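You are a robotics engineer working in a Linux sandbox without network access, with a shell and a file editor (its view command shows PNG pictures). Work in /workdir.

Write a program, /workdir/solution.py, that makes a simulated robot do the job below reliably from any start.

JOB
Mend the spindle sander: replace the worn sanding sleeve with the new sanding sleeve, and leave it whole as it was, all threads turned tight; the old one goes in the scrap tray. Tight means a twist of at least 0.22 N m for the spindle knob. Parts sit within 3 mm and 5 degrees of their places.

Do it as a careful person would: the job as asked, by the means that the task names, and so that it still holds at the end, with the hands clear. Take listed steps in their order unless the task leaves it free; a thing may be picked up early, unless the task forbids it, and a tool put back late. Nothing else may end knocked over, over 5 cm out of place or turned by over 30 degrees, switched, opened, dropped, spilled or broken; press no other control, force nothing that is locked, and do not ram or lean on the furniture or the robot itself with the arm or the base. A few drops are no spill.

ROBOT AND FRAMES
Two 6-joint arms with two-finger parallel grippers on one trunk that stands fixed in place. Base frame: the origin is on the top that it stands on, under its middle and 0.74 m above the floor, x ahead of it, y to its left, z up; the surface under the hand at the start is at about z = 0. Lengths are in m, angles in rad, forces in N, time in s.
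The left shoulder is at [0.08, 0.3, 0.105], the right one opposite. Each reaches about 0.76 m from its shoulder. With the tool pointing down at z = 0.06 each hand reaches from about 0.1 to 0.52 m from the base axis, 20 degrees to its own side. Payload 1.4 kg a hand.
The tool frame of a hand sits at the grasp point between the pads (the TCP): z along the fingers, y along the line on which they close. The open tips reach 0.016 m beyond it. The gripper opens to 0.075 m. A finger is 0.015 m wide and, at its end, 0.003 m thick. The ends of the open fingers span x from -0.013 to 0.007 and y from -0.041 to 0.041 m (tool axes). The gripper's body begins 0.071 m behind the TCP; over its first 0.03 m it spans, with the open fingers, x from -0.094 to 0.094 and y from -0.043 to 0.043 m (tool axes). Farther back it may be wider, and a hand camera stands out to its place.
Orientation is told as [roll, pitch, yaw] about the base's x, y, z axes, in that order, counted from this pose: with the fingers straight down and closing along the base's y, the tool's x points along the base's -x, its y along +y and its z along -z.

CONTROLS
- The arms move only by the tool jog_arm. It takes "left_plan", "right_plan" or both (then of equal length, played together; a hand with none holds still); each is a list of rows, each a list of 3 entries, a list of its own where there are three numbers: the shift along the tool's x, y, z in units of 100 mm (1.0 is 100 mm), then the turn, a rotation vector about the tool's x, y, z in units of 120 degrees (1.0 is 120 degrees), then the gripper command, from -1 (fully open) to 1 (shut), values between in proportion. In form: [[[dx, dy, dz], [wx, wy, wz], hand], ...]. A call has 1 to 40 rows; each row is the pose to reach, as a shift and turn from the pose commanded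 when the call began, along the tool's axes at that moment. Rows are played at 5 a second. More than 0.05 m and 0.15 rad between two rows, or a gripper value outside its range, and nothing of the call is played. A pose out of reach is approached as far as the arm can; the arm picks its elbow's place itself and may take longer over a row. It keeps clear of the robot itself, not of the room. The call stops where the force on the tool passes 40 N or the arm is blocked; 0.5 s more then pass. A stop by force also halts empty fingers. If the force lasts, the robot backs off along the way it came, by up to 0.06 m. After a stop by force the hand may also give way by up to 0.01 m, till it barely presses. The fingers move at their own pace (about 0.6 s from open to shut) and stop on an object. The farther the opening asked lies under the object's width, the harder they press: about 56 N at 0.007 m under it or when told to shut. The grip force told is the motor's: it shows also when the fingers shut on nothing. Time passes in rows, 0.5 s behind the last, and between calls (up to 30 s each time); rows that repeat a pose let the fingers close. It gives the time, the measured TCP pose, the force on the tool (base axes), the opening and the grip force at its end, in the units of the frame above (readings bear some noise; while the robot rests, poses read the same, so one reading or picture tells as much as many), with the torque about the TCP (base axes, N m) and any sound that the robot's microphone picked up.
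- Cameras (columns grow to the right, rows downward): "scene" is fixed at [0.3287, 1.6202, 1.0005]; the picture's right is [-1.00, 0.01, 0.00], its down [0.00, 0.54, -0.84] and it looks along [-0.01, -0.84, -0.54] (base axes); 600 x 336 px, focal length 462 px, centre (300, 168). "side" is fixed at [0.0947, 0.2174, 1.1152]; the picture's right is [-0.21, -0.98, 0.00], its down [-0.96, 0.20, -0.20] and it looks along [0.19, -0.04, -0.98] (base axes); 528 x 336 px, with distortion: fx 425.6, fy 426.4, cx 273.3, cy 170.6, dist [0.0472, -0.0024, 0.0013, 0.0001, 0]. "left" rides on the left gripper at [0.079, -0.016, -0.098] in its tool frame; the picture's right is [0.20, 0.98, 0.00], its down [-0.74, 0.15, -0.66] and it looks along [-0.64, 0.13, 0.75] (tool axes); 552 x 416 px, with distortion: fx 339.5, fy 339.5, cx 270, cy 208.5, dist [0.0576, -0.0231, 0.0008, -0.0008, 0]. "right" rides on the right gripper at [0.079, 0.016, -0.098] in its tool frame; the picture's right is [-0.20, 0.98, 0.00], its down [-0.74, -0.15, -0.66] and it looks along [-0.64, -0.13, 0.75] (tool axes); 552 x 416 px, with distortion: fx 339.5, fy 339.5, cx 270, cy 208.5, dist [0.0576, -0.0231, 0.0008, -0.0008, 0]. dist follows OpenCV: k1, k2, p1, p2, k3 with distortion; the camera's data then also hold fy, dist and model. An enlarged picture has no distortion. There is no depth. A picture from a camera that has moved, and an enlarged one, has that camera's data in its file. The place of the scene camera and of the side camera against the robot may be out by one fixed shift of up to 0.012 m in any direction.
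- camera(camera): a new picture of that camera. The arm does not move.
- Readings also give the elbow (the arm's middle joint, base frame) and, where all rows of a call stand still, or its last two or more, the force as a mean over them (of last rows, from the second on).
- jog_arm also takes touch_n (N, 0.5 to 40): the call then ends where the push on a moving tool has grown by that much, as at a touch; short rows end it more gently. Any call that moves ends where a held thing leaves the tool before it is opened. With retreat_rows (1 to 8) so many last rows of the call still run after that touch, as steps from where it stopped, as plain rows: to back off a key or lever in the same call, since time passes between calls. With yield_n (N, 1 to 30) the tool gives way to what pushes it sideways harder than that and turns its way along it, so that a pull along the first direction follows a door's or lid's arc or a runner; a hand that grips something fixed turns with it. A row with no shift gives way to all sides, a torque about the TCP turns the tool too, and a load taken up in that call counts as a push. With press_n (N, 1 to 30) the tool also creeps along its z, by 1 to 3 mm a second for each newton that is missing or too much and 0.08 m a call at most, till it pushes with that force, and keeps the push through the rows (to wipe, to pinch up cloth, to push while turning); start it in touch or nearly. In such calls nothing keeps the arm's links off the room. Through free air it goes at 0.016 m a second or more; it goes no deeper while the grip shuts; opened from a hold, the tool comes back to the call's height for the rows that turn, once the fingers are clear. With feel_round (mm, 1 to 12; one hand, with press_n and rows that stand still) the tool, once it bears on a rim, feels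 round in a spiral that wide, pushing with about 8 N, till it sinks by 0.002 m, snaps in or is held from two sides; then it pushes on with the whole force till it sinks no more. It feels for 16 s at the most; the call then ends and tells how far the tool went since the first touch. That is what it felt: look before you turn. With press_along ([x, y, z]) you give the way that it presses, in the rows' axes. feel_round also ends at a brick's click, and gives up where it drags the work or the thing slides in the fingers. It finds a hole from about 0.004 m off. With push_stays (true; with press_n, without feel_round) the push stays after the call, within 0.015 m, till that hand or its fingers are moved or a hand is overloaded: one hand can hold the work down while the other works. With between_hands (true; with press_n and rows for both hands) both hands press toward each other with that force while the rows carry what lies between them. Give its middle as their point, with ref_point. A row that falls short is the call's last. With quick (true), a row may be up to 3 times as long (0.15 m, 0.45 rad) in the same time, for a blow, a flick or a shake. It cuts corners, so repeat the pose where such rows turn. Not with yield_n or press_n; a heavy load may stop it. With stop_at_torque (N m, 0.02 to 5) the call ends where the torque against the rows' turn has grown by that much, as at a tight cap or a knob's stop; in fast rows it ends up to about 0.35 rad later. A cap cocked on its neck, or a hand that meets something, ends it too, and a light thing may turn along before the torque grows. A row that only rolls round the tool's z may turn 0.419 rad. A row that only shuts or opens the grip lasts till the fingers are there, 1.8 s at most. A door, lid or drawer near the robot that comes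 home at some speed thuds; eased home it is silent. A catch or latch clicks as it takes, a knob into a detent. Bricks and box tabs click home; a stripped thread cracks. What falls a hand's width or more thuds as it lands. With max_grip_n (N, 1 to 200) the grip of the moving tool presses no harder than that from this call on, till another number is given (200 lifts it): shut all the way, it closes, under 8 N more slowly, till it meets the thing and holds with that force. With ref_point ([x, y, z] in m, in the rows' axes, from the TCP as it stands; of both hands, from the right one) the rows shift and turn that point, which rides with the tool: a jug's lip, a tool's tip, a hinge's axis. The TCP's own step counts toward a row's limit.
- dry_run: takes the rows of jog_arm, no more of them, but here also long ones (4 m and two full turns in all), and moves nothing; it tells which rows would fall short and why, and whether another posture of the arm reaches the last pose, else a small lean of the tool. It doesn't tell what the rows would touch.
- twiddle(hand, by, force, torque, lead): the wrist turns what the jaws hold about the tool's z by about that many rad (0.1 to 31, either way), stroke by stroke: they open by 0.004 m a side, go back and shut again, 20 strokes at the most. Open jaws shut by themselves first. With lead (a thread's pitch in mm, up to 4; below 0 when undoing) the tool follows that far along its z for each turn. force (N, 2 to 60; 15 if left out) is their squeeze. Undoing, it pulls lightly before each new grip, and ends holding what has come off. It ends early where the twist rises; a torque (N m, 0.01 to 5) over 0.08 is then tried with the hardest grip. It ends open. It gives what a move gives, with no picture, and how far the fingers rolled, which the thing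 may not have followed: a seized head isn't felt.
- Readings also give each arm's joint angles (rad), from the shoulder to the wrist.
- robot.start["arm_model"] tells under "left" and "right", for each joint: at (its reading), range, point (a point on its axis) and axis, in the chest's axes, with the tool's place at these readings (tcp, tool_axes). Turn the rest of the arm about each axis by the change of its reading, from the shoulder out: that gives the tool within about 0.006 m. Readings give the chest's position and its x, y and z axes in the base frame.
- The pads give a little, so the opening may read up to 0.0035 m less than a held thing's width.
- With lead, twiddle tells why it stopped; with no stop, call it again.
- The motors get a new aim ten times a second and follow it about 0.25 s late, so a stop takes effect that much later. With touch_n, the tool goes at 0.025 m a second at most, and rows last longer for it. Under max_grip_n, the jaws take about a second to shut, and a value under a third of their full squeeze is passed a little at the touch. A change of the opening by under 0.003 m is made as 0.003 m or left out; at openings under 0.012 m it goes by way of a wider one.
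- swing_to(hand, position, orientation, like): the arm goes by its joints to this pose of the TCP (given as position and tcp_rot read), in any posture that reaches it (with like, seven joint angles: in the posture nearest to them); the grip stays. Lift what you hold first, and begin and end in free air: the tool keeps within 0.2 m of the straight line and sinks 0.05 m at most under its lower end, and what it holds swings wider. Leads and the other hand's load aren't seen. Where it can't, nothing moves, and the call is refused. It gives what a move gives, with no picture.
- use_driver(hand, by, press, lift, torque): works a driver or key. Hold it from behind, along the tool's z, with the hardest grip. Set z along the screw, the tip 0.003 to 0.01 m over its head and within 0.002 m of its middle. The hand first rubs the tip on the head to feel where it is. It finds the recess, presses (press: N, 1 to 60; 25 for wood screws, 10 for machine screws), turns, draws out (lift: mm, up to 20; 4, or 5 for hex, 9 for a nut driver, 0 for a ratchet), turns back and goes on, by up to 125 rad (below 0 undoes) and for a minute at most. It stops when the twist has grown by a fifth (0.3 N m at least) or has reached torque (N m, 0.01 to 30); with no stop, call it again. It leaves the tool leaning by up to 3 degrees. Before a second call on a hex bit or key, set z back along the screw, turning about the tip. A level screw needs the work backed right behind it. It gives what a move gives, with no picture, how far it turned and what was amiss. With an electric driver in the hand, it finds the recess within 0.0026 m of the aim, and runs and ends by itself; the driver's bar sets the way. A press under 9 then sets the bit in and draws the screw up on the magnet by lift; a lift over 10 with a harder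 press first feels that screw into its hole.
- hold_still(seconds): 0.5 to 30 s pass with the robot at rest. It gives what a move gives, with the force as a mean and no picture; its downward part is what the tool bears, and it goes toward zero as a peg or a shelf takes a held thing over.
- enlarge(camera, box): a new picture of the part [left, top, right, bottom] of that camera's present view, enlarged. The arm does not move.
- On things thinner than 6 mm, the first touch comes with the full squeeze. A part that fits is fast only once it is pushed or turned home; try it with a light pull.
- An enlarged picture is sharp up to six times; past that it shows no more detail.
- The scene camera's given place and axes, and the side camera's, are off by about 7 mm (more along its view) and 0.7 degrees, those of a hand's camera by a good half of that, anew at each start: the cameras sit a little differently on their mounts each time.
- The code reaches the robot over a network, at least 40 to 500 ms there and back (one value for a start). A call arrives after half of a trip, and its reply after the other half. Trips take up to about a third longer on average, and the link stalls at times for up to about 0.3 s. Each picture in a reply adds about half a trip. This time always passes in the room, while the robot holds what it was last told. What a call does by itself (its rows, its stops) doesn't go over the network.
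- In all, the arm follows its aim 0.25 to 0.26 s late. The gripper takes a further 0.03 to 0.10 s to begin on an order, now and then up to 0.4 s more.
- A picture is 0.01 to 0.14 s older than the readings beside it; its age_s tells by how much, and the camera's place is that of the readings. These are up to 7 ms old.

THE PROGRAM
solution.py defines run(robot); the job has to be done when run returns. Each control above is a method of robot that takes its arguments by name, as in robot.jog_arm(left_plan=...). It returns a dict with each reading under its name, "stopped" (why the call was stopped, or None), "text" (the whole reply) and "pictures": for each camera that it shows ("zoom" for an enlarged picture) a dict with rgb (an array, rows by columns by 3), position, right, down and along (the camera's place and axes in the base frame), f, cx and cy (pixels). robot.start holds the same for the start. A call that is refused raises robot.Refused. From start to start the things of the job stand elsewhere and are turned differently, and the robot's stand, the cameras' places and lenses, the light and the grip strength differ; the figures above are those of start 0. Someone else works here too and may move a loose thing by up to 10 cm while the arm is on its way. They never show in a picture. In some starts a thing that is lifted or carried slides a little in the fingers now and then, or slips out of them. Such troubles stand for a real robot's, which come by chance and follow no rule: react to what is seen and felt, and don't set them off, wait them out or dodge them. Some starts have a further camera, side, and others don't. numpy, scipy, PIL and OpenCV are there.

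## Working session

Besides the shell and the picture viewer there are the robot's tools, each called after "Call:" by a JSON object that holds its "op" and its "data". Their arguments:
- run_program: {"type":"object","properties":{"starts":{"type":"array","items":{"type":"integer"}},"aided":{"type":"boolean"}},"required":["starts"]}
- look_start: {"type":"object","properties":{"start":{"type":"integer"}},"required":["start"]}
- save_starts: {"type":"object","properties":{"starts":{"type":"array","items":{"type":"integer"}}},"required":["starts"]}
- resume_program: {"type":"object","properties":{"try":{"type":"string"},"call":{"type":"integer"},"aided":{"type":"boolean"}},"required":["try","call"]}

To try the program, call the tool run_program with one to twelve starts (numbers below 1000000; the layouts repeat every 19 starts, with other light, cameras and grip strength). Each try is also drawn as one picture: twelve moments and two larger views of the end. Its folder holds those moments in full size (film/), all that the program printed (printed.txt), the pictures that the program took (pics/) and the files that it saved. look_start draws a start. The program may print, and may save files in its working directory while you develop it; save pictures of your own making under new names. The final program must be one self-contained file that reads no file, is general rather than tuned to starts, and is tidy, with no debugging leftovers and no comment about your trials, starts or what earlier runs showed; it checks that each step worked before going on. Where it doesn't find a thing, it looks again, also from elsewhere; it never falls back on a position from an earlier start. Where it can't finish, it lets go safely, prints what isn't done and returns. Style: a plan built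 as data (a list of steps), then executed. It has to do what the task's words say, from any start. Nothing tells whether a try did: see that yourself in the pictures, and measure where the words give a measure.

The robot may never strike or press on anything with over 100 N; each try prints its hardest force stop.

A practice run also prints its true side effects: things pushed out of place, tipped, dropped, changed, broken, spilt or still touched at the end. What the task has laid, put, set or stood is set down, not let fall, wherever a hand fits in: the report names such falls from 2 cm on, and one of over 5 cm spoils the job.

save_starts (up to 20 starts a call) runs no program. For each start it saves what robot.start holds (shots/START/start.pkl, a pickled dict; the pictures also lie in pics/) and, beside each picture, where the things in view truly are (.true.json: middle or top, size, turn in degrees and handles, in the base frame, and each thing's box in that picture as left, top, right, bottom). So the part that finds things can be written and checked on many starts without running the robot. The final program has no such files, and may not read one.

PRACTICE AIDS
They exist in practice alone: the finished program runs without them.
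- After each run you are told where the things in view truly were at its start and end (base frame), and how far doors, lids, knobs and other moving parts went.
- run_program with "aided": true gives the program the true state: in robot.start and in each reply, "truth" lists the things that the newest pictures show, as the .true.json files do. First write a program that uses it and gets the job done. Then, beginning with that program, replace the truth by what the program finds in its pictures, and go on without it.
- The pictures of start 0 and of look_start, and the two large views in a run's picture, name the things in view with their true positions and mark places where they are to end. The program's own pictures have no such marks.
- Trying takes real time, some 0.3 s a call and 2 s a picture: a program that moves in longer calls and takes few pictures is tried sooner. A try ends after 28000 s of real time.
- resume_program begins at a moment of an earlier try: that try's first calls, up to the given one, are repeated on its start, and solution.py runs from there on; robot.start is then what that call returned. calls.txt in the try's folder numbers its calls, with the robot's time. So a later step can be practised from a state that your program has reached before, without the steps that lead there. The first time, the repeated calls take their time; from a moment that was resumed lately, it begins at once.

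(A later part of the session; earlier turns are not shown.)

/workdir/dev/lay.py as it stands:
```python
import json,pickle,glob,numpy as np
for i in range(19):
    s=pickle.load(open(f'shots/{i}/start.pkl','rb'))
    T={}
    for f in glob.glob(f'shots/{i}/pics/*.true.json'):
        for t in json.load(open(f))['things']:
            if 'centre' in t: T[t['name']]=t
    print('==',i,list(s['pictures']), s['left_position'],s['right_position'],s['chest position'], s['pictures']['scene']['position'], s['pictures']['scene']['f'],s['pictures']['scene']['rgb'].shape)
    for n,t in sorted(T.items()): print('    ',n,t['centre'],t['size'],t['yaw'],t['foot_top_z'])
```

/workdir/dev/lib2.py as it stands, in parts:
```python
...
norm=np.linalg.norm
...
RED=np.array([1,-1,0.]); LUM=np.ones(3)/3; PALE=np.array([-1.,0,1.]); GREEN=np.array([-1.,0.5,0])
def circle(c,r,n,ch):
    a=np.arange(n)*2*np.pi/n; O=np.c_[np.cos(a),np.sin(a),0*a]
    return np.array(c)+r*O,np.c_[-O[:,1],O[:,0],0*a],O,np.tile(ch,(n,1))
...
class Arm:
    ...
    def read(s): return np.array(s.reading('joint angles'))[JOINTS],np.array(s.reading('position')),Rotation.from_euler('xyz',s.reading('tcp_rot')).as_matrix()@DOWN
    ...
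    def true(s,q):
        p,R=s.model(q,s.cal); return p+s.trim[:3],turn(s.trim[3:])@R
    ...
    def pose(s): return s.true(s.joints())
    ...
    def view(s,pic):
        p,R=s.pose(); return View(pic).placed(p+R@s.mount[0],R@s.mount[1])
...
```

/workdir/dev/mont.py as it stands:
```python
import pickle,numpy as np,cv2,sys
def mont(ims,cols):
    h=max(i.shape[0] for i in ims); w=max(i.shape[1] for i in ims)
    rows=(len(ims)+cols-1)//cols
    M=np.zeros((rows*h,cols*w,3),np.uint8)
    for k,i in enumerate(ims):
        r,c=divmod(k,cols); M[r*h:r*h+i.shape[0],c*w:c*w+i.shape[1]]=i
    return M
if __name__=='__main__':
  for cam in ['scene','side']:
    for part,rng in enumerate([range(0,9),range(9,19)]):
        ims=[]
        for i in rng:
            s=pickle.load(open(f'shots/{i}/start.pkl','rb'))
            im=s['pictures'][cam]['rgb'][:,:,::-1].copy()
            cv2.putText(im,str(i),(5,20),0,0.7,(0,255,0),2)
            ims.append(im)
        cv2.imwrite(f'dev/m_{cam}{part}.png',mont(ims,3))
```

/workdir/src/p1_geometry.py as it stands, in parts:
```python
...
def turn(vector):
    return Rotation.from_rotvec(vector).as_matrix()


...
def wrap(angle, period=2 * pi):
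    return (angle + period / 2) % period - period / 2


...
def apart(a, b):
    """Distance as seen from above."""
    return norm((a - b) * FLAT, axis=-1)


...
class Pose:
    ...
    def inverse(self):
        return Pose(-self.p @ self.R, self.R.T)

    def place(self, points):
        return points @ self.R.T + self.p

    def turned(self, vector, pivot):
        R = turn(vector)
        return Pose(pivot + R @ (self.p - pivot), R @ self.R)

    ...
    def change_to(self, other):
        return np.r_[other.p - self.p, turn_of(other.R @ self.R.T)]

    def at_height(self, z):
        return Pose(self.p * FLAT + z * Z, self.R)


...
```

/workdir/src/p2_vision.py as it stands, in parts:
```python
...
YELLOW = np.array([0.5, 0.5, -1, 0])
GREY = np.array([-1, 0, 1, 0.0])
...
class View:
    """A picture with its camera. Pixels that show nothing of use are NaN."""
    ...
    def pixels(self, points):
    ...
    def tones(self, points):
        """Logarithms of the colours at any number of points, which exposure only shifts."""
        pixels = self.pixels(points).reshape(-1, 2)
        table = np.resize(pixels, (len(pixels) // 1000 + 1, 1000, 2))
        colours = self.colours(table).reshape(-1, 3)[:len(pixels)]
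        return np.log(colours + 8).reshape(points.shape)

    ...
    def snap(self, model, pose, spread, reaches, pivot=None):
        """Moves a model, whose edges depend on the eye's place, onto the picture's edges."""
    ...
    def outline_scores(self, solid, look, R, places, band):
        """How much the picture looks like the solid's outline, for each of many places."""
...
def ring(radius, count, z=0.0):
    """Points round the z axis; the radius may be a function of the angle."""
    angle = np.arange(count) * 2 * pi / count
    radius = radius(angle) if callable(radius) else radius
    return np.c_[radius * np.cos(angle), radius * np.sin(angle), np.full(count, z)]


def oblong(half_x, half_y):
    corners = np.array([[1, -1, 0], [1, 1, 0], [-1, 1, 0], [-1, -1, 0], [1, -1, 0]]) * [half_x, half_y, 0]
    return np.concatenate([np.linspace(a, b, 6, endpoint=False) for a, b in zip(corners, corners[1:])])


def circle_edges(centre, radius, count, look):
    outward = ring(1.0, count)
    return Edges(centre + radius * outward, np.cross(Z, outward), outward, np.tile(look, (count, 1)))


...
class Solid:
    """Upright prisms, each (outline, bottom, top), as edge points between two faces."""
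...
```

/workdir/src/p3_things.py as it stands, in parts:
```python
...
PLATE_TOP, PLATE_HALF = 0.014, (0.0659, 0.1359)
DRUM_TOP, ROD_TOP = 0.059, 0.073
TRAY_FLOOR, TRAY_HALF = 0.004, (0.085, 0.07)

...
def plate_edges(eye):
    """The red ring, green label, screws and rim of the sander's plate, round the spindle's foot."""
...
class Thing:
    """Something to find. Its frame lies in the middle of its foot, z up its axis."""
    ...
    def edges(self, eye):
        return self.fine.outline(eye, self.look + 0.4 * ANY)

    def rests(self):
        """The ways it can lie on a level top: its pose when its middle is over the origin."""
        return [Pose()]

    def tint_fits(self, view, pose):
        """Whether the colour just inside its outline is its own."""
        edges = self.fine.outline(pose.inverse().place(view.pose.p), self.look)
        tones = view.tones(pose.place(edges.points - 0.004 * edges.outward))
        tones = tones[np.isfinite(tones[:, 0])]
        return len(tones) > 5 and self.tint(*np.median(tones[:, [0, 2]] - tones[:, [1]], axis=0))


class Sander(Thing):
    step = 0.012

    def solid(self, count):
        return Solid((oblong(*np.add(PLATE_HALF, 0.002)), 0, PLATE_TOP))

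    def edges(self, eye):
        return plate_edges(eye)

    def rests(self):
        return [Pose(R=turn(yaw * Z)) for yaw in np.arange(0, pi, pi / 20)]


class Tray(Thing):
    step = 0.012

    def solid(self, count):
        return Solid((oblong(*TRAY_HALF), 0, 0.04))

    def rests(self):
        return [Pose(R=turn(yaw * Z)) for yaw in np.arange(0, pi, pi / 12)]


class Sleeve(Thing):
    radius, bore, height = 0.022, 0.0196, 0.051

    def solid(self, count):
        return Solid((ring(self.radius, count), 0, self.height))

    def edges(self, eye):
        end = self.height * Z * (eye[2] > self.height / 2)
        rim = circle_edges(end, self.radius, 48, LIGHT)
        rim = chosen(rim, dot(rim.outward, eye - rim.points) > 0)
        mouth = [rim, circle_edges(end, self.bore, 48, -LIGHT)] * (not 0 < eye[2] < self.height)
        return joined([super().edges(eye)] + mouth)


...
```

View /workdir/start0/pics/000_side.png

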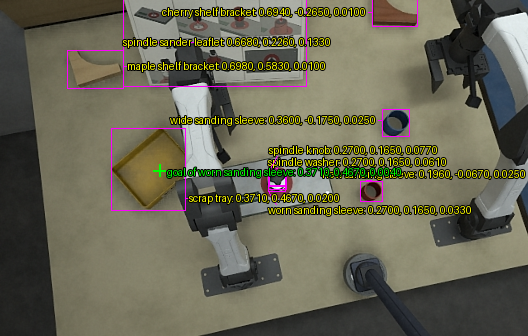

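View /workdir/dev/m_scene0.png

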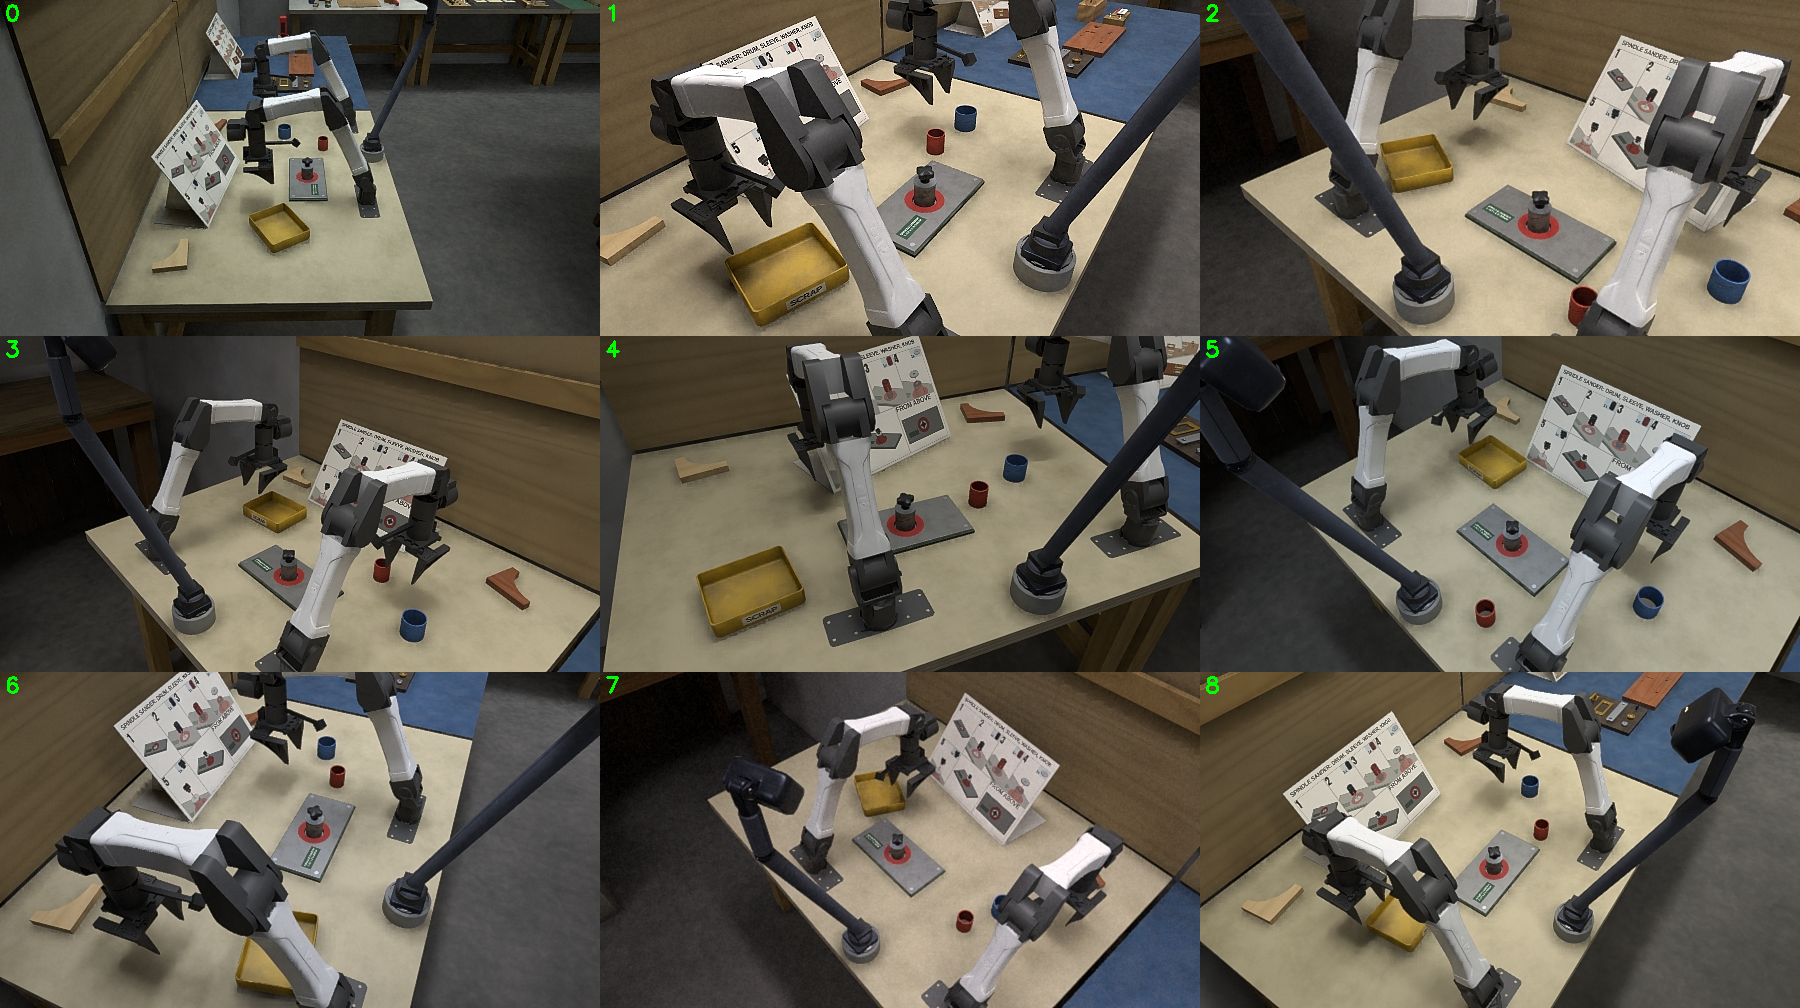

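View /workdir/dev/m_side0.png

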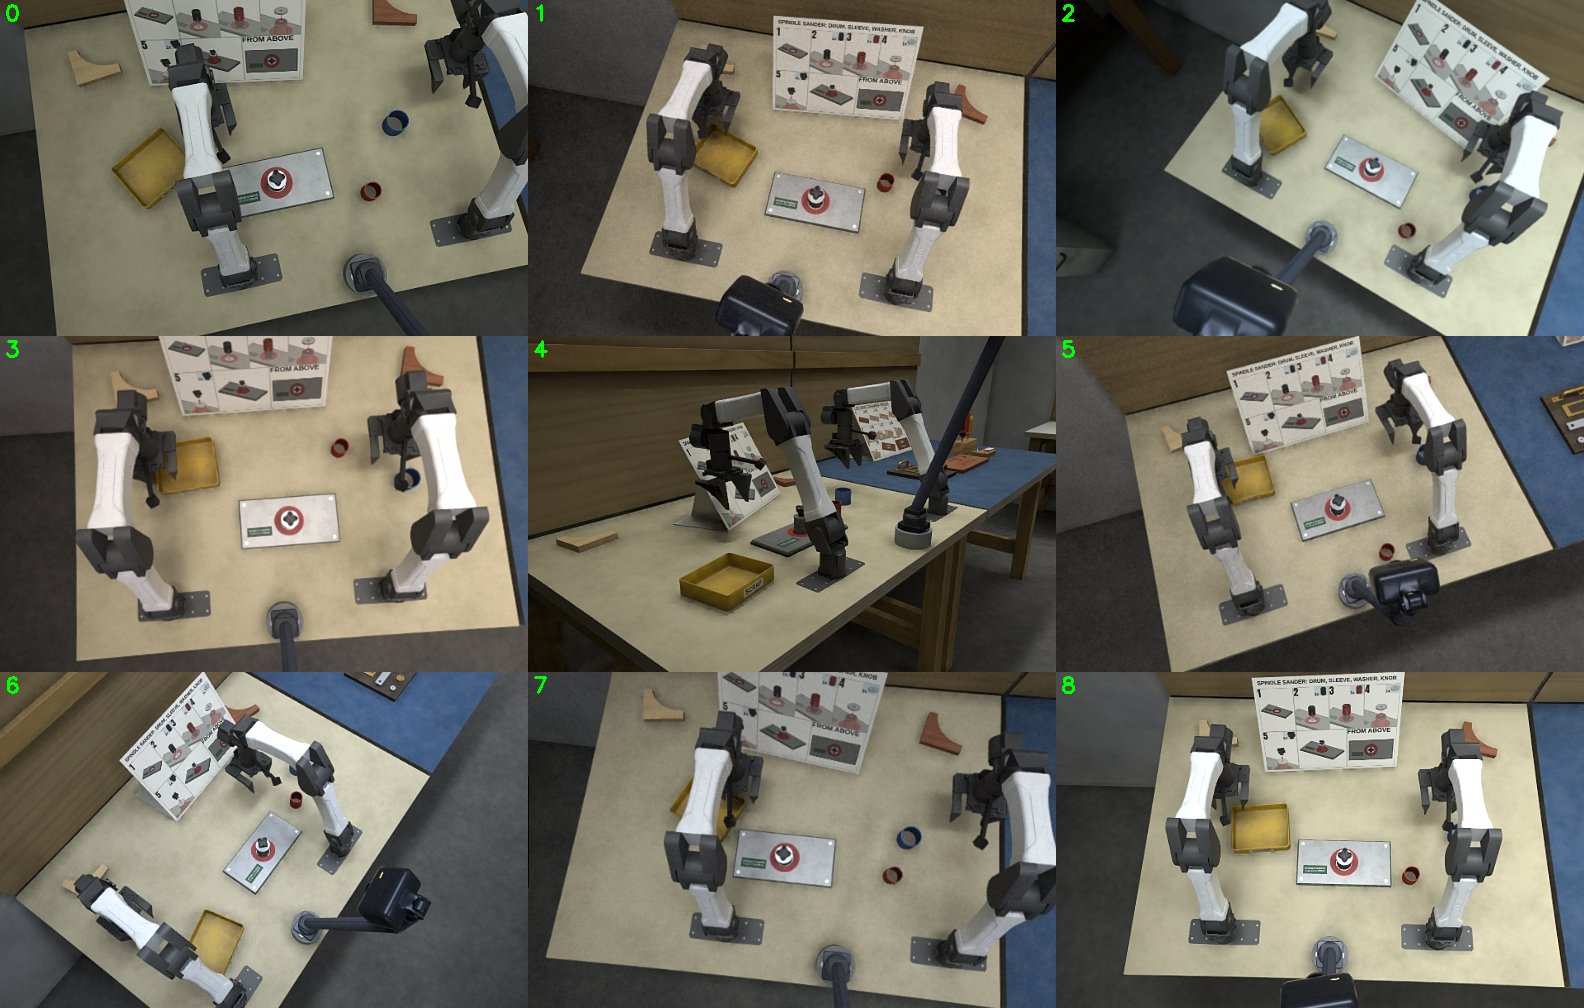

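```bash
cd /workdir; cat > dev/S.py <<'E'
import glob,os,sys,pickle,json,types
src=''.join(open(f).read() for f in sorted(glob.glob('/workdir/src/p*.py')))
exec(compile(src,'/workdir/dev/_all.py','exec'))
open('/workdir/dev/_all.py','w').write(src)
np.set_printoptions(precision=4,suppress=True,linewidth=200)
def start(n): return pickle.load(open(f'/workdir/shots/{n}/start.pkl','rb'))
def truths(n):
    T={}
    for f in glob.glob(f'/workdir/shots/{n}/pics/*.true.json'):
        for t in json.load(open(f))['things']:
            if 'centre' in t: T[t['name']]=t
    return T
def true_pose(t):
    return Pose(np.array(t['centre'])*FLAT+t['foot_top_z'][0]*Z,turn(np.radians(t['yaw'])*Z))
def draw(view,pose,edges,im=None,col=(0,255,0),sc=1):
    if im is None: im=cv2.resize(np.nan_to_num(view.image).astype(np.uint8)[:,:,::-1].copy(),None,fx=sc,fy=sc,interpolation=cv2.INTER_CUBIC)
    for u in (view.pixels(pose.place(edges.points))+0.5)*sc-0.5:
        cv2.circle(im,(int(round(u[0]*16)),int(round(u[1]*16))),12,col,-1,cv2.LINE_AA,4)
    return im
E
cat > dev/colstat.py <<'E'
from S import *
from collections import defaultdict
D=defaultdict(list)
for n in range(59):
    s=start(n)
    for c in ('scene','side','left','right'):
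        if c not in s['pictures']: continue
        v=View(s['pictures'][c])
        for t in json.load(open(f'/workdir/shots/{n}/pics/000_{c}.true.json'))['things']:
            if 'box' not in t: continue
            l,tp,r,b=t['box']
            if l<0 or tp<0 or r>v.size[0] or b>v.size[1]: continue
            w,h=r-l,b-tp
            if w<6 or h<6: continue
            im=np.log(v.image[tp+h//4:b-h//4,l+w//4:r-w//4]+8).reshape(-1,3)
            D[t['name']].append(np.r_[np.median(im[:,[0,2]]-im[:,[1]],0),np.median(im[:,1])])
        if c in('scene','side'):
            im=v.tones(np.array([[0.12+0.01*i,0.01*j,0] for i in range(3) for j in range(10,14)]))
            if np.isfinite(im).all(): D['table'].append(np.r_[np.median(im[:,[0,2]]-im[:,[1]],0),np.median(im[:,1])])
for k,v in D.items(): print(k,len(v)); print(np.percentile(v,[2,10,50,90,98],axis=0).T.round(2))
print([n for n in range(59) if 'side' not in start(n)['pictures']])
E
cd dev; python colstat.py; cd ..; python dev/lay.py 2>&1 | head -40
```

```text
new sanding sleeve 121
[[ 0.08  0.14  0.76  0.89  0.92]
 [-0.34 -0.32 -0.22 -0.15 -0.11]
 [ 3.4   3.58  3.81  4.53  4.62]]
spindle washer 118
[[-0.07 -0.05  0.    0.05  0.08]
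 [-0.07 -0.05  0.    0.05  0.07]
 [ 4.13  4.31  4.5   4.69  4.76]]
spindle knob 118
[[-0.06 -0.04  0.01  0.05  0.08]
 [-0.08 -0.06 -0.01  0.05  0.07]
 [ 3.84  4.04  4.32  4.58  4.64]]
worn sanding sleeve 112
[[-0.04 -0.01  0.11  0.18  0.22]
 [-0.18 -0.15 -0.08  0.02  0.04]
 [ 3.77  3.85  4.08  5.43  5.54]]
wide sanding sleeve 114
[[-0.33 -0.31 -0.2   0.05  0.09]
 [-0.12 -0.07  0.23  0.31  0.33]
 [ 3.6   3.87  4.11  4.55  4.72]]
scrap tray 118
[[ 0.    0.13  0.19  0.24  0.26]
 [-0.87 -0.76 -0.66 -0.53 -0.01]
 [ 4.43  4.66  4.85  5.08  5.17]]
spindle sander leaflet 76
[[-0.02 -0.01  0.03  0.08  0.1 ]
 [-0.12 -0.1  -0.06 -0.02 -0.01]
 [ 4.17  4.65  5.19  5.33  5.39]]
cherry shelf bracket 144
[[ 0.06  0.14  0.41  0.46  0.49]
 [-0.42 -0.4  -0.33 -0.21 -0.12]
 [ 3.89  4.26  4.47  4.64  4.79]]
maple shelf bracket 149
[[-0.01  0.07  0.14  0.19  0.2 ]
 [-0.36 -0.34 -0.3  -0.19  0.  ]
 [ 3.97  4.39  4.94  5.09  5.18]]
table 118
[[-0.02  0.02  0.07  0.11  0.13]
 [-0.25 -0.23 -0.18 -0.13 -0.1 ]
 [ 4.67  5.04  5.17  5.29  5.33]]
[]
== 0 ['scene', 'right', 'left', 'side'] [0.3969, 0.2967, 0.114] [0.3978, -0.2966, 0.1206] [-0.0001, 0.0, 0.1051] [0.3287 1.6202 1.0005] 461.6 (336, 600, 3)
     cherry shelf bracket [0.694, -0.265, 0.01] [0.12, 0.1, 0.019] -104.0 [0.0, 0.019]
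     maple shelf bracket [0.698, 0.583, 0.01] [0.12, 0.1, 0.019] -82.0 [0.0, 0.019]
     new sanding sleeve [0.196, -0.067, 0.025] [0.044, 0.044, 0.051] 96.0 [0.0, 0.051]
     scrap tray [0.371, 0.467, 0.02] [0.17, 0.14, 0.04] -59.0 [0.0, 0.04]
     spindle knob [0.27, 0.165, 0.077] [0.04, 0.04, 0.028] -90.0 [0.063, 0.091]
     spindle sander leaflet [0.668, 0.226, 0.133] [0.42, 0.193, 0.265] -99.0 [0.0, 0.265]
     spindle washer [0.27, 0.165, 0.061] [0.047, 0.047, 0.004] -90.0 [0.059, 0.063]
     wide sanding sleeve [0.36, -0.175, 0.025] [0.057, 0.057, 0.051] -90.0 [0.0, 0.051]
     worn sanding sleeve [0.27, 0.165, 0.033] [0.044, 0.044, 0.051] -90.0 [0.008, 0.059]
== 1 ['scene', 'right', 'left', 'side'] [0.3975, 0.2967, 0.1059] [0.3975, -0.2969, 0.1207] [-0.0003, -0.0, 0.105] [-0.1218  0.6084  0.6246] 461.3 (336, 600, 3)
     cherry shelf bracket [0.694, -0.465, 0.01] [0.12, 0.1, 0.019] -104.0 [0.0, 0.019]
     maple shelf bracket [0.698, 0.383, 0.01] [0.12, 0.1, 0.019] -82.0 [0.0, 0.019]
     new sanding sleeve [0.363, -0.229, 0.025] [0.044, 0.044, 0.051] 152.0 [0.0, 0.051]
     scrap tray [0.354, 0.269, 0.02] [0.17, 0.14, 0.04] -108.0 [0.0, 0.04]
     spindle knob [0.27, -0.035, 0.077] [0.04, 0.04, 0.028] -90.0 [0.063, 0.091]
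     spindle sander leaflet [0.669, -0.039, 0.133] [0.42, 0.193, 0.265] -84.0 [0.0, 0.265]
     spindle washer [0.27, -0.035, 0.061] [0.047, 0.047, 0.004] -90.0 [0.059, 0.063]
     wide sanding sleeve [0.36, -0.375, 0.025] [0.057, 0.057, 0.051] -90.0 [0.0, 0.051]
     worn sanding sleeve [0.27, -0.035, 0.033] [0.044, 0.044, 0.051] -90.0 [0.008, 0.059]
== 2 ['scene', 'right', 'left', 'side'] [0.3971, 0.2972, 0.1146] [0.3963, -0.297, 0.1219] [0.0, 0.0002, 0.105] [-0.3123 -0.4267  0.6196] 461.6 (336, 600, 3)
     cherry shelf bracket [0.694, -0.465, 0.01] [0.12, 0.1, 0.019] -104.0 [0.0, 0.019]
     maple shelf bracket [0.698, 0.383, 0.01] [0.12, 0.1, 0.019] -82.0 [0.0, 0.019]
     new sanding sleeve [0.147, -0.217, 0.025] [0.044, 0.044, 0.051] -80.0 [0.0, 0.051]
     scrap tray [0.252, 0.318, 0.02] [0.17, 0.14, 0.04] -117.0 [0.0, 0.04]
     spindle knob [0.27, -0.035, 0.077] [0.04, 0.04, 0.028] -90.0 [0.063, 0.091]
     spindle sander leaflet [0.632, -0.112, 0.133] [0.42, 0.193, 0.265] -104.0 [0.0, 0.265]
     spindle washer [0.27, -0.035, 0.061] [0.047, 0.047, 0.004] -90.0 [0.059, 0.063]
     wide sanding sleeve [0.36, -0.375, 0.025] [0.057, 0.057, 0.051] -90.0 [0.0, 0.051]
     worn sanding sleeve [0.27, -0.035, 0.033] [0.044, 0.044, 0.051] -90.0 [0.008, 0.059]
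== 3 ['scene', 'right', 'left', 'side'] [0.3983, 0.2966, 0.1129] [0.3976, -0.297, 0.1209] [0.0, 0.0, 0.1051] [-0.359  -0.7734  0.8063] 461.6 (336, 600, 3)
     cherry shelf bracket [0.694, -0.465, 0.01] [0.12, 0.1, 0.019] -104.0 [0.0, 0.019]
     maple shelf bracket [0.698, 0.383, 0.01] [0.12, 0.1, 0.019] -82.0 [0.0, 0.019]
     new sanding sleeve [0.465, -0.195, 0.025] [0.044, 0.044, 0.051] 97.0 [0.0, 0.051]
     scrap tray [0.446, 0.243, 0.02] [0.17, 0.14, 0.04] -85.0 [0.0, 0.04]
     spindle knob [0.27, -0.035, 0.077] [0.04, 0.04, 0.028] -90.0 [0.063, 0.091]
     spindle sander leaflet [0.696, 0.041, 0.133] [0.42, 0.193, 0.265] -90.0 [0.0, 0.265]
     spindle washer [0.27, -0.035, 0.061] [0.047, 0.047, 0.004] -90.0 [0.059, 0.063]
     wide sanding sleeve [0.36, -0.375, 0.025] [0.057, 0.057, 0.051] -90.0 [0.0, 0.051]
     worn sanding sleeve [0.27, -0.035, 0.033] [0.044, 0.044, 0.051] -90.0 [0.008, 0.059]
```

```bash
cd /workdir; python - <<'E'
import re
p='src/p3_things.py'; s=open(p).read()
s=s.replace('''        return len(tones) > 5 and self.tint(*np.median(tones[:, [0, 2]] - tones[:, [1]], axis=0))
''','''        return len(tones) > 5 and self.tint(*np.median(tones[:, [0, 2]] - tones[:, [1]], axis=0))

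    def refine(self, view, pose, doubt):
        """Slides and turns it on its support till it fits. Its place is known within the doubt."""
        pixels = doubt * view.focal[0] / norm(pose.p - view.pose.p)
        reaches = [reach for reach in (24, 14, 8, 5) if reach < 2 * pixels] + [3, 3]
        fit = view.snap(self.edges, pose, [doubt, doubt, 1e-6, 1e-6, 1e-6, 0.15], reaches)
        return fit if self.tint_fits(view, fit.pose) else fit._replace(share=0)

    def search(self, view, middle, half, level):
        """The best fit anywhere in a square; level gives the height of the support at a place."""
        span = np.arange(-half, half + 1e-6, self.step)
        places = middle * FLAT + np.array(list(product(span, span, [0])))
        places[:, 2] = level(places)
        places = places[np.all(abs(view.pixels(places) - view.size / 2) < view.size * 0.6, axis=1)]
        guesses = []
        for rest in self.rests() * (len(places) > 0):
            scores = view.outline_scores(self.rough, self.look, rest.R, places + rest.p, 0.6 * self.step)
            for _ in range(3):
                best = places[np.argmax(scores)]
                guesses.append((scores.max(), rest + best))
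                scores[apart(places, best) < 4 * self.step] = -1
        guesses.sort(key=lambda guess: -guess[0])
        fits = [self.refine(view, pose, self.step) for _, pose in guesses[:6]]
        return max(fits, key=lambda fit: fit.share, default=Fit(None, 0, 0))
''')
s=s.replace('''        return [Pose(R=turn(yaw * Z)) for yaw in np.arange(0, pi, pi / 20)]
''','''        return [Pose(R=turn(yaw * Z)) for yaw in np.arange(0, pi, pi / 20)]

    def refine(self, view, pose, doubt):
        fits = [Thing.refine(self, view, pose.turned(yaw * Z, pose.p), doubt) for yaw in (0, pi)]
        return max(fits, key=lambda fit: fit.share)
''')
open(p,'w').write(s)
E
cat > dev/t_search.py <<'E'
from S import *
import time
things=dict(
 sander=Sander('sander',GREY,lambda r,b: abs(r)<0.15 and abs(b)<0.15),
 new=Sleeve('new sanding sleeve',RED,lambda r,b:r>0.55),
 tray=Tray('scrap tray',YELLOW,lambda r,b:b<-0.42 and r<0.35))
for n in eval(sys.argv[1]):
    s=start(n); T=truths(n); line=f'{n:2d}'
    for k,th in things.items():
        t=T.get(th.name if k!='sander' else 'spindle knob'); P=true_pose(t).at_height(0)
        if k=='sander': P=P.turned(pi/2*Z,P.p)
        for c in('scene','side'):
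            v=View(s['pictures'][c]); t0=time.time()
            f=th.search(v,np.array([0.3,0,0]),0.7 if k!='sander' else 0.4,lambda p:0)
            e=P.change_to(f.pose)
            line+=f' | {k[:3]} {f.share:.2f} {norm(e[:3])*1e3:4.0f} {np.degrees(wrap(e[5],2*pi if k=="sander" else pi))*(k!="new"):4.0f} {time.time()-t0:.1f}s'
    print(line,flush=True)
E
cd dev; python t_search.py "range(19)"
```

```text
 0 | san 0.00   79  126 0.8s | san 0.13  133  162 0.9s | new 0.00   22    0 0.7s | new 0.82   10    0 0.4s | tra 0.69   19   -4 1.3s | tra 0.54   12    0 1.0s
 1 | san 0.00  303   74 0.7s | san 0.96   10   -0 0.8s | new 0.87   34    0 0.5s | new 0.82   10    0 0.5s | tra 0.65   18    0 1.0s | tra 0.46   13   -1 1.2s
 2 | san 0.08  261   81 0.7s | san 0.95    4    0 0.8s | new 0.68   15    0 0.5s | new 0.00    2    0 0.5s | tra 0.46   33   90 0.8s | tra 0.60    8   -1 1.2s
 3 | san 0.00  315  115 0.8s | san 0.94    9    0 0.8s | new 0.74   15    0 0.6s | new 0.81   10    0 0.5s | tra 0.73   22   -1 1.1s | tra 0.46   11   -1 1.0s
 4 | san 0.00  416   86 0.8s | san 0.21  400  124 0.7s | new 0.88   23   -0 0.6s | new 0.00   21   -0 0.6s | tra 0.65   26   -1 1.0s | tra 0.58   17   88 1.3s
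 5 | san 0.14  485   88 0.7s | san 0.94    7    0 0.8s | new 0.92   10   -0 0.7s | new 0.80    7   -0 0.6s | tra 0.73    2   -1 1.3s | tra 0.00    7    0 1.3s
 6 | san 0.13  397  143 0.7s | san 0.19  408  -77 0.8s | new 0.82   20    0 0.6s | new 0.00   16    0 0.6s | tra 0.00   13    0 1.1s | tra 0.00   18   -0 1.4s
 7 | san 0.17   47  153 0.9s | san 0.99   13   -0 0.9s | new 0.85   19   -0 0.7s | new 0.82   16   -0 0.5s | tra 0.54   14   88 1.2s | tra 0.00   13    1 1.2s
 8 | san 0.13  168 -171 0.8s | san 0.00  421   96 0.8s | new 0.87    9   -0 0.6s | new 0.82   15   -0 0.5s | tra 0.00   18   -0 1.2s | tra 0.65   15   -0 1.3s
 9 | san 0.10  253   62 0.8s | san 0.98    8    0 0.8s | new 0.85   20   -0 0.6s | new 0.81    8   -0 0.5s | tra 0.38   22  -90 1.0s | tra 0.85   12   -0 1.2s
10 | san 0.00  396   39 0.7s | san 0.98    4    0 0.7s | new 0.84   12    0 0.6s | new 0.82    5    0 0.5s | tra 0.38   19    5 1.0s | tra 0.58   13    1 1.0s
11 | san 0.12  355   97 0.7s | san 0.19  170  -84 0.8s | new 0.83    3    0 0.7s | new 0.82    8    0 0.5s | tra 0.74    6    1 1.5s | tra 0.62   15    2 1.4s
12 | san 0.12  328 -123 0.7s | san 0.13   38  -29 0.8s | new 0.91   27    0 0.5s | new 0.83    9    0 0.5s | tra 0.38   34   89 1.0s | tra 0.58    8   -0 1.2s
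13 | san 0.16  257 -123 0.9s | san 0.11  437 -123 0.7s | new 0.86   15    0 0.6s | new 0.82    8    0 0.4s | tra 0.54   20    1 1.2s | tra 0.54   23   89 1.0s
14 | san 0.00  432   43 0.8s | san 0.10  424  -83 0.8s | new 0.85   31    0 0.6s | new 0.81    2    0 0.4s | tra 0.58   26    4 1.1s | tra 0.62    6    1 1.0s
15 | san 0.19  279 -102 0.7s | san 0.95    4   -0 0.7s | new 0.00   30   -0 0.6s | new 0.83    5   -0 0.5s | tra 0.00   19   -4 1.1s | tra 0.58    3    1 1.1s
16 | san 0.20  113  171 0.7s | san 0.99   12   -0 0.7s | new 0.00    2   -0 0.7s | new 0.86   12   -0 0.4s | tra 0.65   20   90 1.3s | tra 0.50   11    0 1.0s
17 | san 0.00  432   79 0.8s | san 0.97    7    0 0.8s | new 0.89   19   -0 0.6s | new 0.83    6   -0 0.4s | tra 0.00   13    3 1.2s | tra 0.42   13  -90 1.0s
18 | san 0.20  384  -92 0.8s | san 0.96    6   -0 0.8s | new 0.91   16    0 0.6s | new 0.85    5    0 0.4s | tra 0.42   22    0 1.0s | tra 0.46    6    3 0.9s
```

```bash
cd /workdir; cat > dev/t_tray.py <<'E'
from S import *
from mont import mont
th=Tray('scrap tray',YELLOW,lambda r,b:True)
ims=[]
for n,c in((1,'scene'),(4,'scene'),(5,'scene'),(9,'side'),(4,'side'),(1,'left'),(3,'left'),(8,'left')):
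    s=start(n); T=truths(n); P=true_pose(T['scrap tray']); v=View(s['pictures'][c])
    f=th.refine(v,P,0.02); print(f.share,f.count)
    im=draw(v,f.pose,th.edges(f.pose.inverse().place(v.pose.p)),sc=3)
    u=(v.pixels(P.p+0.02*Z)*3).astype(int); u=np.clip(u,[250,200],np.array(im.shape[1::-1])-[250,200])
    ims.append(im[u[1]-200:u[1]+200,u[0]-250:u[0]+250])
cv2.imwrite('v.png',mont(ims,4))
E
cd dev; python t_tray.py
```

```text
0.5769230769230769 15
0.6153846153846154 16
0.6923076923076923 18
0.8461538461538461 22
0.4230769230769231 11
0.4166666666666667 6
0.5217391304347826 12
0.4166666666666667 6
```

View /workdir/dev/v.png

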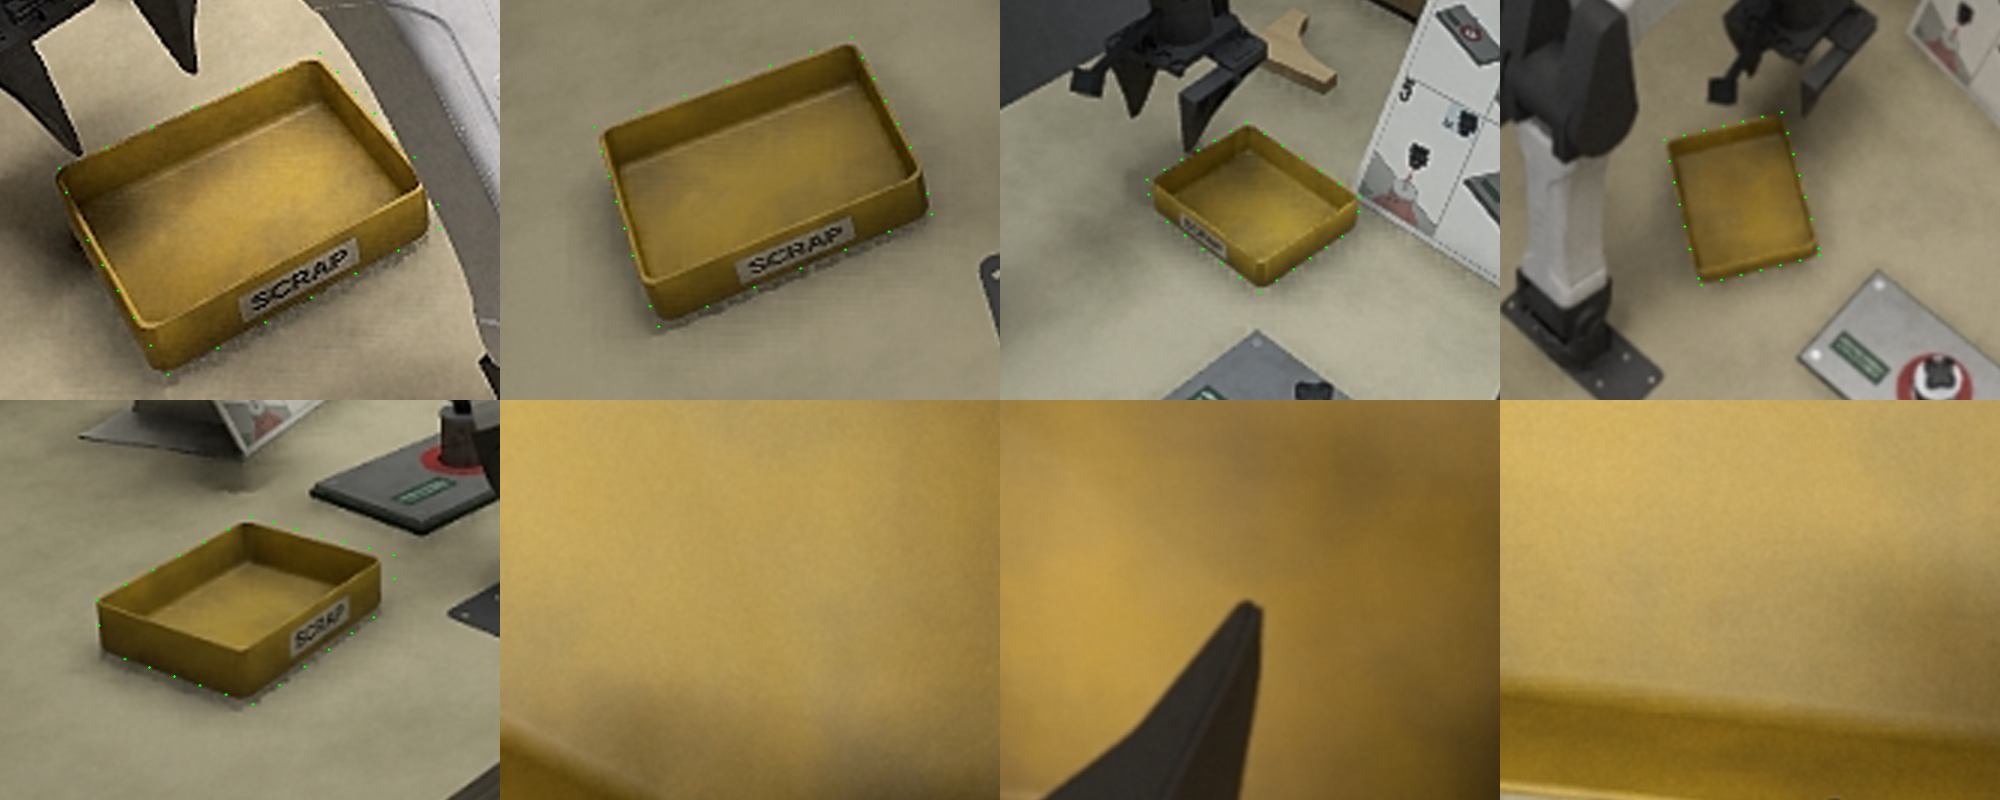

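```bash
cd /workdir; python - <<'E'
p='src/p2_vision.py'; s=open(p).read()
a=s.index('def oblong'); b=s.index('def circle_edges')
s=s[:a]+'''def oblong(half, count):
    """A rectangle with rounded corners."""
    return ring(lambda angle: norm([np.cos(angle) / half[0], np.sin(angle) / half[1]], 20, 0) ** -1, count)


'''+s[b:]
open(p,'w').write(s)
p='src/p3_things.py'; s=open(p).read()
s=s.replace("TRAY_FLOOR, TRAY_HALF = 0.004, (0.085, 0.07)","TRAY_FLOOR, TRAY_HALF = 0.004, (0.0825, 0.0675)")
s=s.replace('''        tones = view.tones(pose.place(edges.points - 0.004 * edges.outward))
        tones = tones[np.isfinite(tones[:, 0])]
        return len(tones) > 5 and self.tint(*np.median(tones[:, [0, 2]] - tones[:, [1]], axis=0))
''','''        red, green, blue = view.tones(pose.place(edges.points - 0.002 * edges.outward)).T
        red_more, blue_more = red - green, blue - green
        (red_low, red_high), (blue_low, blue_high) = self.tint
        own = (red_low < red_more) & (red_more < red_high) & (blue_low < blue_more) & (blue_more < blue_high)
        return own.sum() > 0.3 * np.isfinite(red).sum()
''')
a=s.index('class Sander'); b=s.index('class Sleeve')
s=s[:a]+'''class Sander(Thing):
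    """Sought by the red ring on its plate."""

    def solid(self, count):
        return Solid((ring(0.042, 2 * count), PLATE_TOP - 0.001, PLATE_TOP))

    def edges(self, eye):
        return plate_edges(eye)

    def refine(self, view, pose, doubt):
        plate = Solid((oblong(PLATE_HALF, 48), 0, PLATE_TOP))
        yaw = max(np.arange(0, pi, 0.05),
                  key=lambda yaw: view.outline_scores(plate, GREY, turn(yaw * Z), pose.p[None], 0.008)[0])
        fits = [Thing.refine(self, view, Pose(pose.p, turn((yaw + end) * Z)), 2 * doubt) for end in (0, pi)]
        return max(fits, key=lambda fit: fit.share)


class Tray(Thing):
    step = 0.012

    def solid(self, count):
        return Solid((oblong(TRAY_HALF, 2 * count), 0, 0.04))

    def rests(self):
        return [Pose(R=turn(yaw * Z)) for yaw in np.arange(0, pi, pi / 12)]


'''+s[b:]
open(p,'w').write(s)
p='dev/t_search.py'; s=open(p).read()
a=s.index('things=dict'); b=s.index('for n in')
s=s[:a]+'''things=dict(
 sander=Sander('sander',RED,((0.4,2),(-0.5,0.2))),
 new=Sleeve('new sanding sleeve',RED,((0.52,2),(-0.5,0.1))),
 tray=Tray('scrap tray',YELLOW,((0,0.45),(-2,-0.42))))
'''+s[b:]
s=s.replace("0.7 if k!='sander' else 0.4","0.7")
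open(p,'w').write(s)
E
cd dev; python t_search.py "range(19)" & cd /workdir/dev; python t_search.py "range(19,38)" > t2.txt; wait; cat t2.txt
```

```text
 0 | san 0.88   21    0 1.4s | san 0.80   11   -0 0.9s | new 0.00   22    0 3.4s | new 0.00   10    0 1.1s | tra 0.96   19    0 3.4s | tra 0.52   14   -0 1.2s
 1 | san 0.62   24    1 0.9s | san 0.96   10   -0 1.7s | new 0.87   34    0 0.7s | new 0.00   10    0 1.0s | tra 0.61   18    1 5.6s | tra 0.66   10   -2 2.9s
 2 | san 0.68   16    0 0.8s | san 0.00    4    0 1.1s | new 0.68   15    0 0.7s | new 0.00    2    0 2.1s | tra 0.81   16    1 1.6s | tra 0.68    5   -0 1.9s
 3 | san 0.70   18   -1 2.9s | san 0.00    9    0 2.6s | new 0.26   45    0 1.3s | new 0.00   10    0 0.9s | tra 0.90   22    0 2.6s | tra 0.66    9   -1 5.3s
 4 | san 0.66   24   -0 3.1s | san 0.53   10   -0 1.3s | new 0.88   23   -0 0.6s | new 0.00   21   -0 1.1s | tra 0.75   23   -1 1.4s | tra 0.94    5   -1 1.7s
 5 | san 0.95    7    0 1.5s | san 0.94    7    0 1.1s | new 0.92   10   -0 1.0s | new 0.00    7   -0 1.0s | tra 0.83    3    1 2.3s | tra 0.56    8    1 5.4s
 6 | san 0.90   15   -0 3.3s | san 0.00   16    0 1.8s | new 0.31   57    0 1.5s | new 0.00   16    0 0.9s | tra 0.40   13   -4 6.2s | tra 0.69   15   -1 6.6s
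 7 | san 0.93   18   -0 1.2s | san 0.00   13   -0 0.9s | new 0.33  268   -0 1.8s | new 0.00   16   -0 1.4s | tra 0.90   19   -0 3.2s | tra 0.48   10    2 2.3s
 8 | san 0.88   12   -0 0.9s | san 0.94   14    0 0.8s | new 0.24   18   -0 2.1s | new 0.00   15   -0 1.0s | tra 0.47   23   89 3.7s | tra 0.61   12   -1 3.4s
 9 | san 0.65   17    0 1.0s | san 0.00    8    0 0.9s | new 0.64   22   -0 0.8s | new 0.00    8   -0 0.8s | tra 0.56   12    1 6.2s | tra 0.92   12    0 3.6s
10 | san 0.13  588 -121 2.1s | san 0.98    4    0 3.6s | new 0.00   12    0 1.2s | new 0.82    5    0 1.8s | tra 0.49   11    0 1.4s | tra 0.67    4    0 3.0s
11 | san 0.96    4    0 1.8s | san 0.70    9    0 3.1s | new 0.40    8    0 1.0s | new 0.00    8    0 1.6s | tra 0.70    9    0 4.9s | tra 0.70   11    1 3.6s
12 | san 0.51   18   -0 2.1s | san 0.00    7    0 1.3s | new 0.22   48    0 0.9s | new 0.00    9    0 2.7s | tra 0.69   16    0 1.2s | tra 0.78    8   -0 1.3s
13 | san 0.11  240   86 1.3s | san 0.98    9    0 0.7s | new 0.24   28    0 1.3s | new 0.00    8    0 0.9s | tra 0.85   18    0 6.6s | tra 0.85   10   -0 2.8s
14 | san 0.78   27    1 1.4s | san 0.96    2    0 2.4s | new 0.22   45    0 1.1s | new 0.00    2    0 0.8s | tra 0.73   22    0 2.6s | tra 0.48    2    1 4.7s
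15 | san 0.86   25    1 0.9s | san 0.95    4   -0 1.0s | new 0.22  216   -0 1.1s | new 0.00    5   -0 1.3s | tra 0.66   18    1 3.2s | tra 0.71    5    0 4.8s
16 | san 0.91    5    0 1.5s | san 0.99   12   -0 0.9s | new 0.00    2   -0 1.7s | new 0.00   12   -0 2.1s | tra 0.74    4    0 1.6s | tra 0.59   12    0 1.3s
17 | san 0.86   19   -0 1.5s | san 0.97    7    0 1.2s | new 0.21   50   -0 1.0s | new 0.00    6   -0 0.9s | tra 0.46   24   -5 4.5s | tra 0.73    9    0 2.8s
18 | san 0.91   16    0 1.5s | san 0.96    6   -0 1.2s | new 0.91   16    0 1.8s | new 0.00    5    0 0.6s | tra 0.51   16    1 3.3s | tra 0.71    8   -0 2.9s
19 | san 0.87   15   -0 1.8s | san 0.62   15  179 1.5s | new 0.92   14    0 0.6s | new 0.00   14    0 0.5s | tra 0.90   18   -0 1.6s | tra 0.85   13   -0 5.3s
20 | san 0.96    6   -1 1.3s | san 1.00   11   -0 0.7s | new 0.93    6    0 0.6s | new 0.00   10    0 0.7s | tra 0.50   27   89 4.1s | tra 0.63   14    2 3.7s
21 | san 0.49   16    1 3.2s | san 0.95   13   -0 1.2s | new 0.00   19    0 1.9s | new 0.00   13    0 3.0s | tra 0.79   14    2 3.8s | tra 0.74   14   -1 4.0s
22 | san 0.83   33    1 1.4s | san 0.98    7    0 1.9s | new 0.00   42    0 1.0s | new 0.86    6    0 0.5s | tra 0.77   33    1 1.3s | tra 0.56   10    0 1.2s
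23 | san 0.88   11   -1 1.6s | san 0.96   15   -0 2.4s | new 0.25  182   -0 1.4s | new 0.00   15   -0 1.0s | tra 0.78    7   -1 5.5s | tra 0.61   15   -1 2.7s
24 | san 0.77   10   -0 1.0s | san 0.00    8    0 1.5s | new 0.95   10   -0 1.0s | new 0.00    8   -0 2.6s | tra 0.89   13    0 2.5s | tra 0.78    9    0 5.2s
25 | san 0.50   35    1 1.4s | san 0.00   14   -0 2.1s | new 0.00   44    0 0.6s | new 0.00   13    0 1.2s | tra 0.95   26   -0 2.1s | tra 0.87   14   -1 1.6s
26 | san 0.87   17   -0 2.3s | san 0.85    5   -0 3.2s | new 0.92   16   -0 0.7s | new 0.82    4   -0 1.1s | tra 0.64   19   -0 2.2s | tra 0.49   27   90 3.6s
27 | san 0.85    2    0 1.9s | san 1.00    4    0 2.9s | new 0.19   27   -0 2.4s | new 0.87    3   -0 1.2s | tra 0.46    2    0 3.4s | tra 0.57    7   -0 4.2s
28 | san 0.69   13    0 1.5s | san 0.00    5    0 1.1s | new 0.94   10   -0 0.8s | new 0.00    6   -0 0.6s | tra 0.84   18   -1 1.4s | tra 0.66    4   -3 1.5s
29 | san 0.45    7 -180 1.4s | san 0.00   10    0 2.5s | new 0.27   16    0 0.9s | new 0.00    9    0 1.9s | tra 0.41   47   59 2.0s | tra 0.69    7    1 3.3s
30 | san 0.95    7    0 0.8s | san 0.00    2    0 3.1s | new 0.92    6    0 0.8s | new 0.00    2    0 1.7s | tra 0.77   10    1 2.2s | tra 0.56    4    1 3.3s
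31 | san 0.96   10   -0 1.1s | san 0.00    6    0 2.8s | new 0.22   12    0 2.4s | new 0.00    7    0 0.8s | tra 0.74   10   -0 2.4s | tra 0.96    4    0 1.9s
32 | san 0.85    3   -1 1.2s | san 0.99   14    0 1.2s | new 0.89    5    0 0.5s | new 0.00   13    0 0.8s | tra 0.53   44   90 5.9s | tra 0.89   16    0 3.4s
33 | san 0.95    7    0 0.8s | san 0.96    9    0 2.6s | new 0.22   20    0 2.3s | new 0.82    8    0 1.8s | tra 0.00  860   52 3.8s | tra 0.64   12    1 3.0s
34 | san 0.95   20    0 1.5s | san 0.00   13    0 3.7s | new 0.22   36   -0 2.9s | new 0.00   13   -0 1.3s | tra 0.44   17   -3 2.8s | tra 0.81   14    1 3.0s
35 | san 0.87    4   -1 2.7s | san 0.98    3    0 2.4s | new 0.32   26   -0 0.9s | new 0.82    2   -0 1.4s | tra 0.70    1   -1 2.7s | tra 0.62    7   -0 5.1s
36 | san 0.76   18    0 0.9s | san 0.00    7   -0 1.0s | new 0.19   56   -0 0.7s | new 0.00  483   -0 0.9s | tra 0.73   15    1 4.7s | tra 0.81    5    0 3.3s
37 | san 0.94   20   -0 2.0s | san 0.00    6   -0 2.3s | new 0.29   10    0 1.0s | new 0.00    5    0 1.3s | tra 0.44   25   -2 3.2s | tra 0.83    9   -2 2.0s
```

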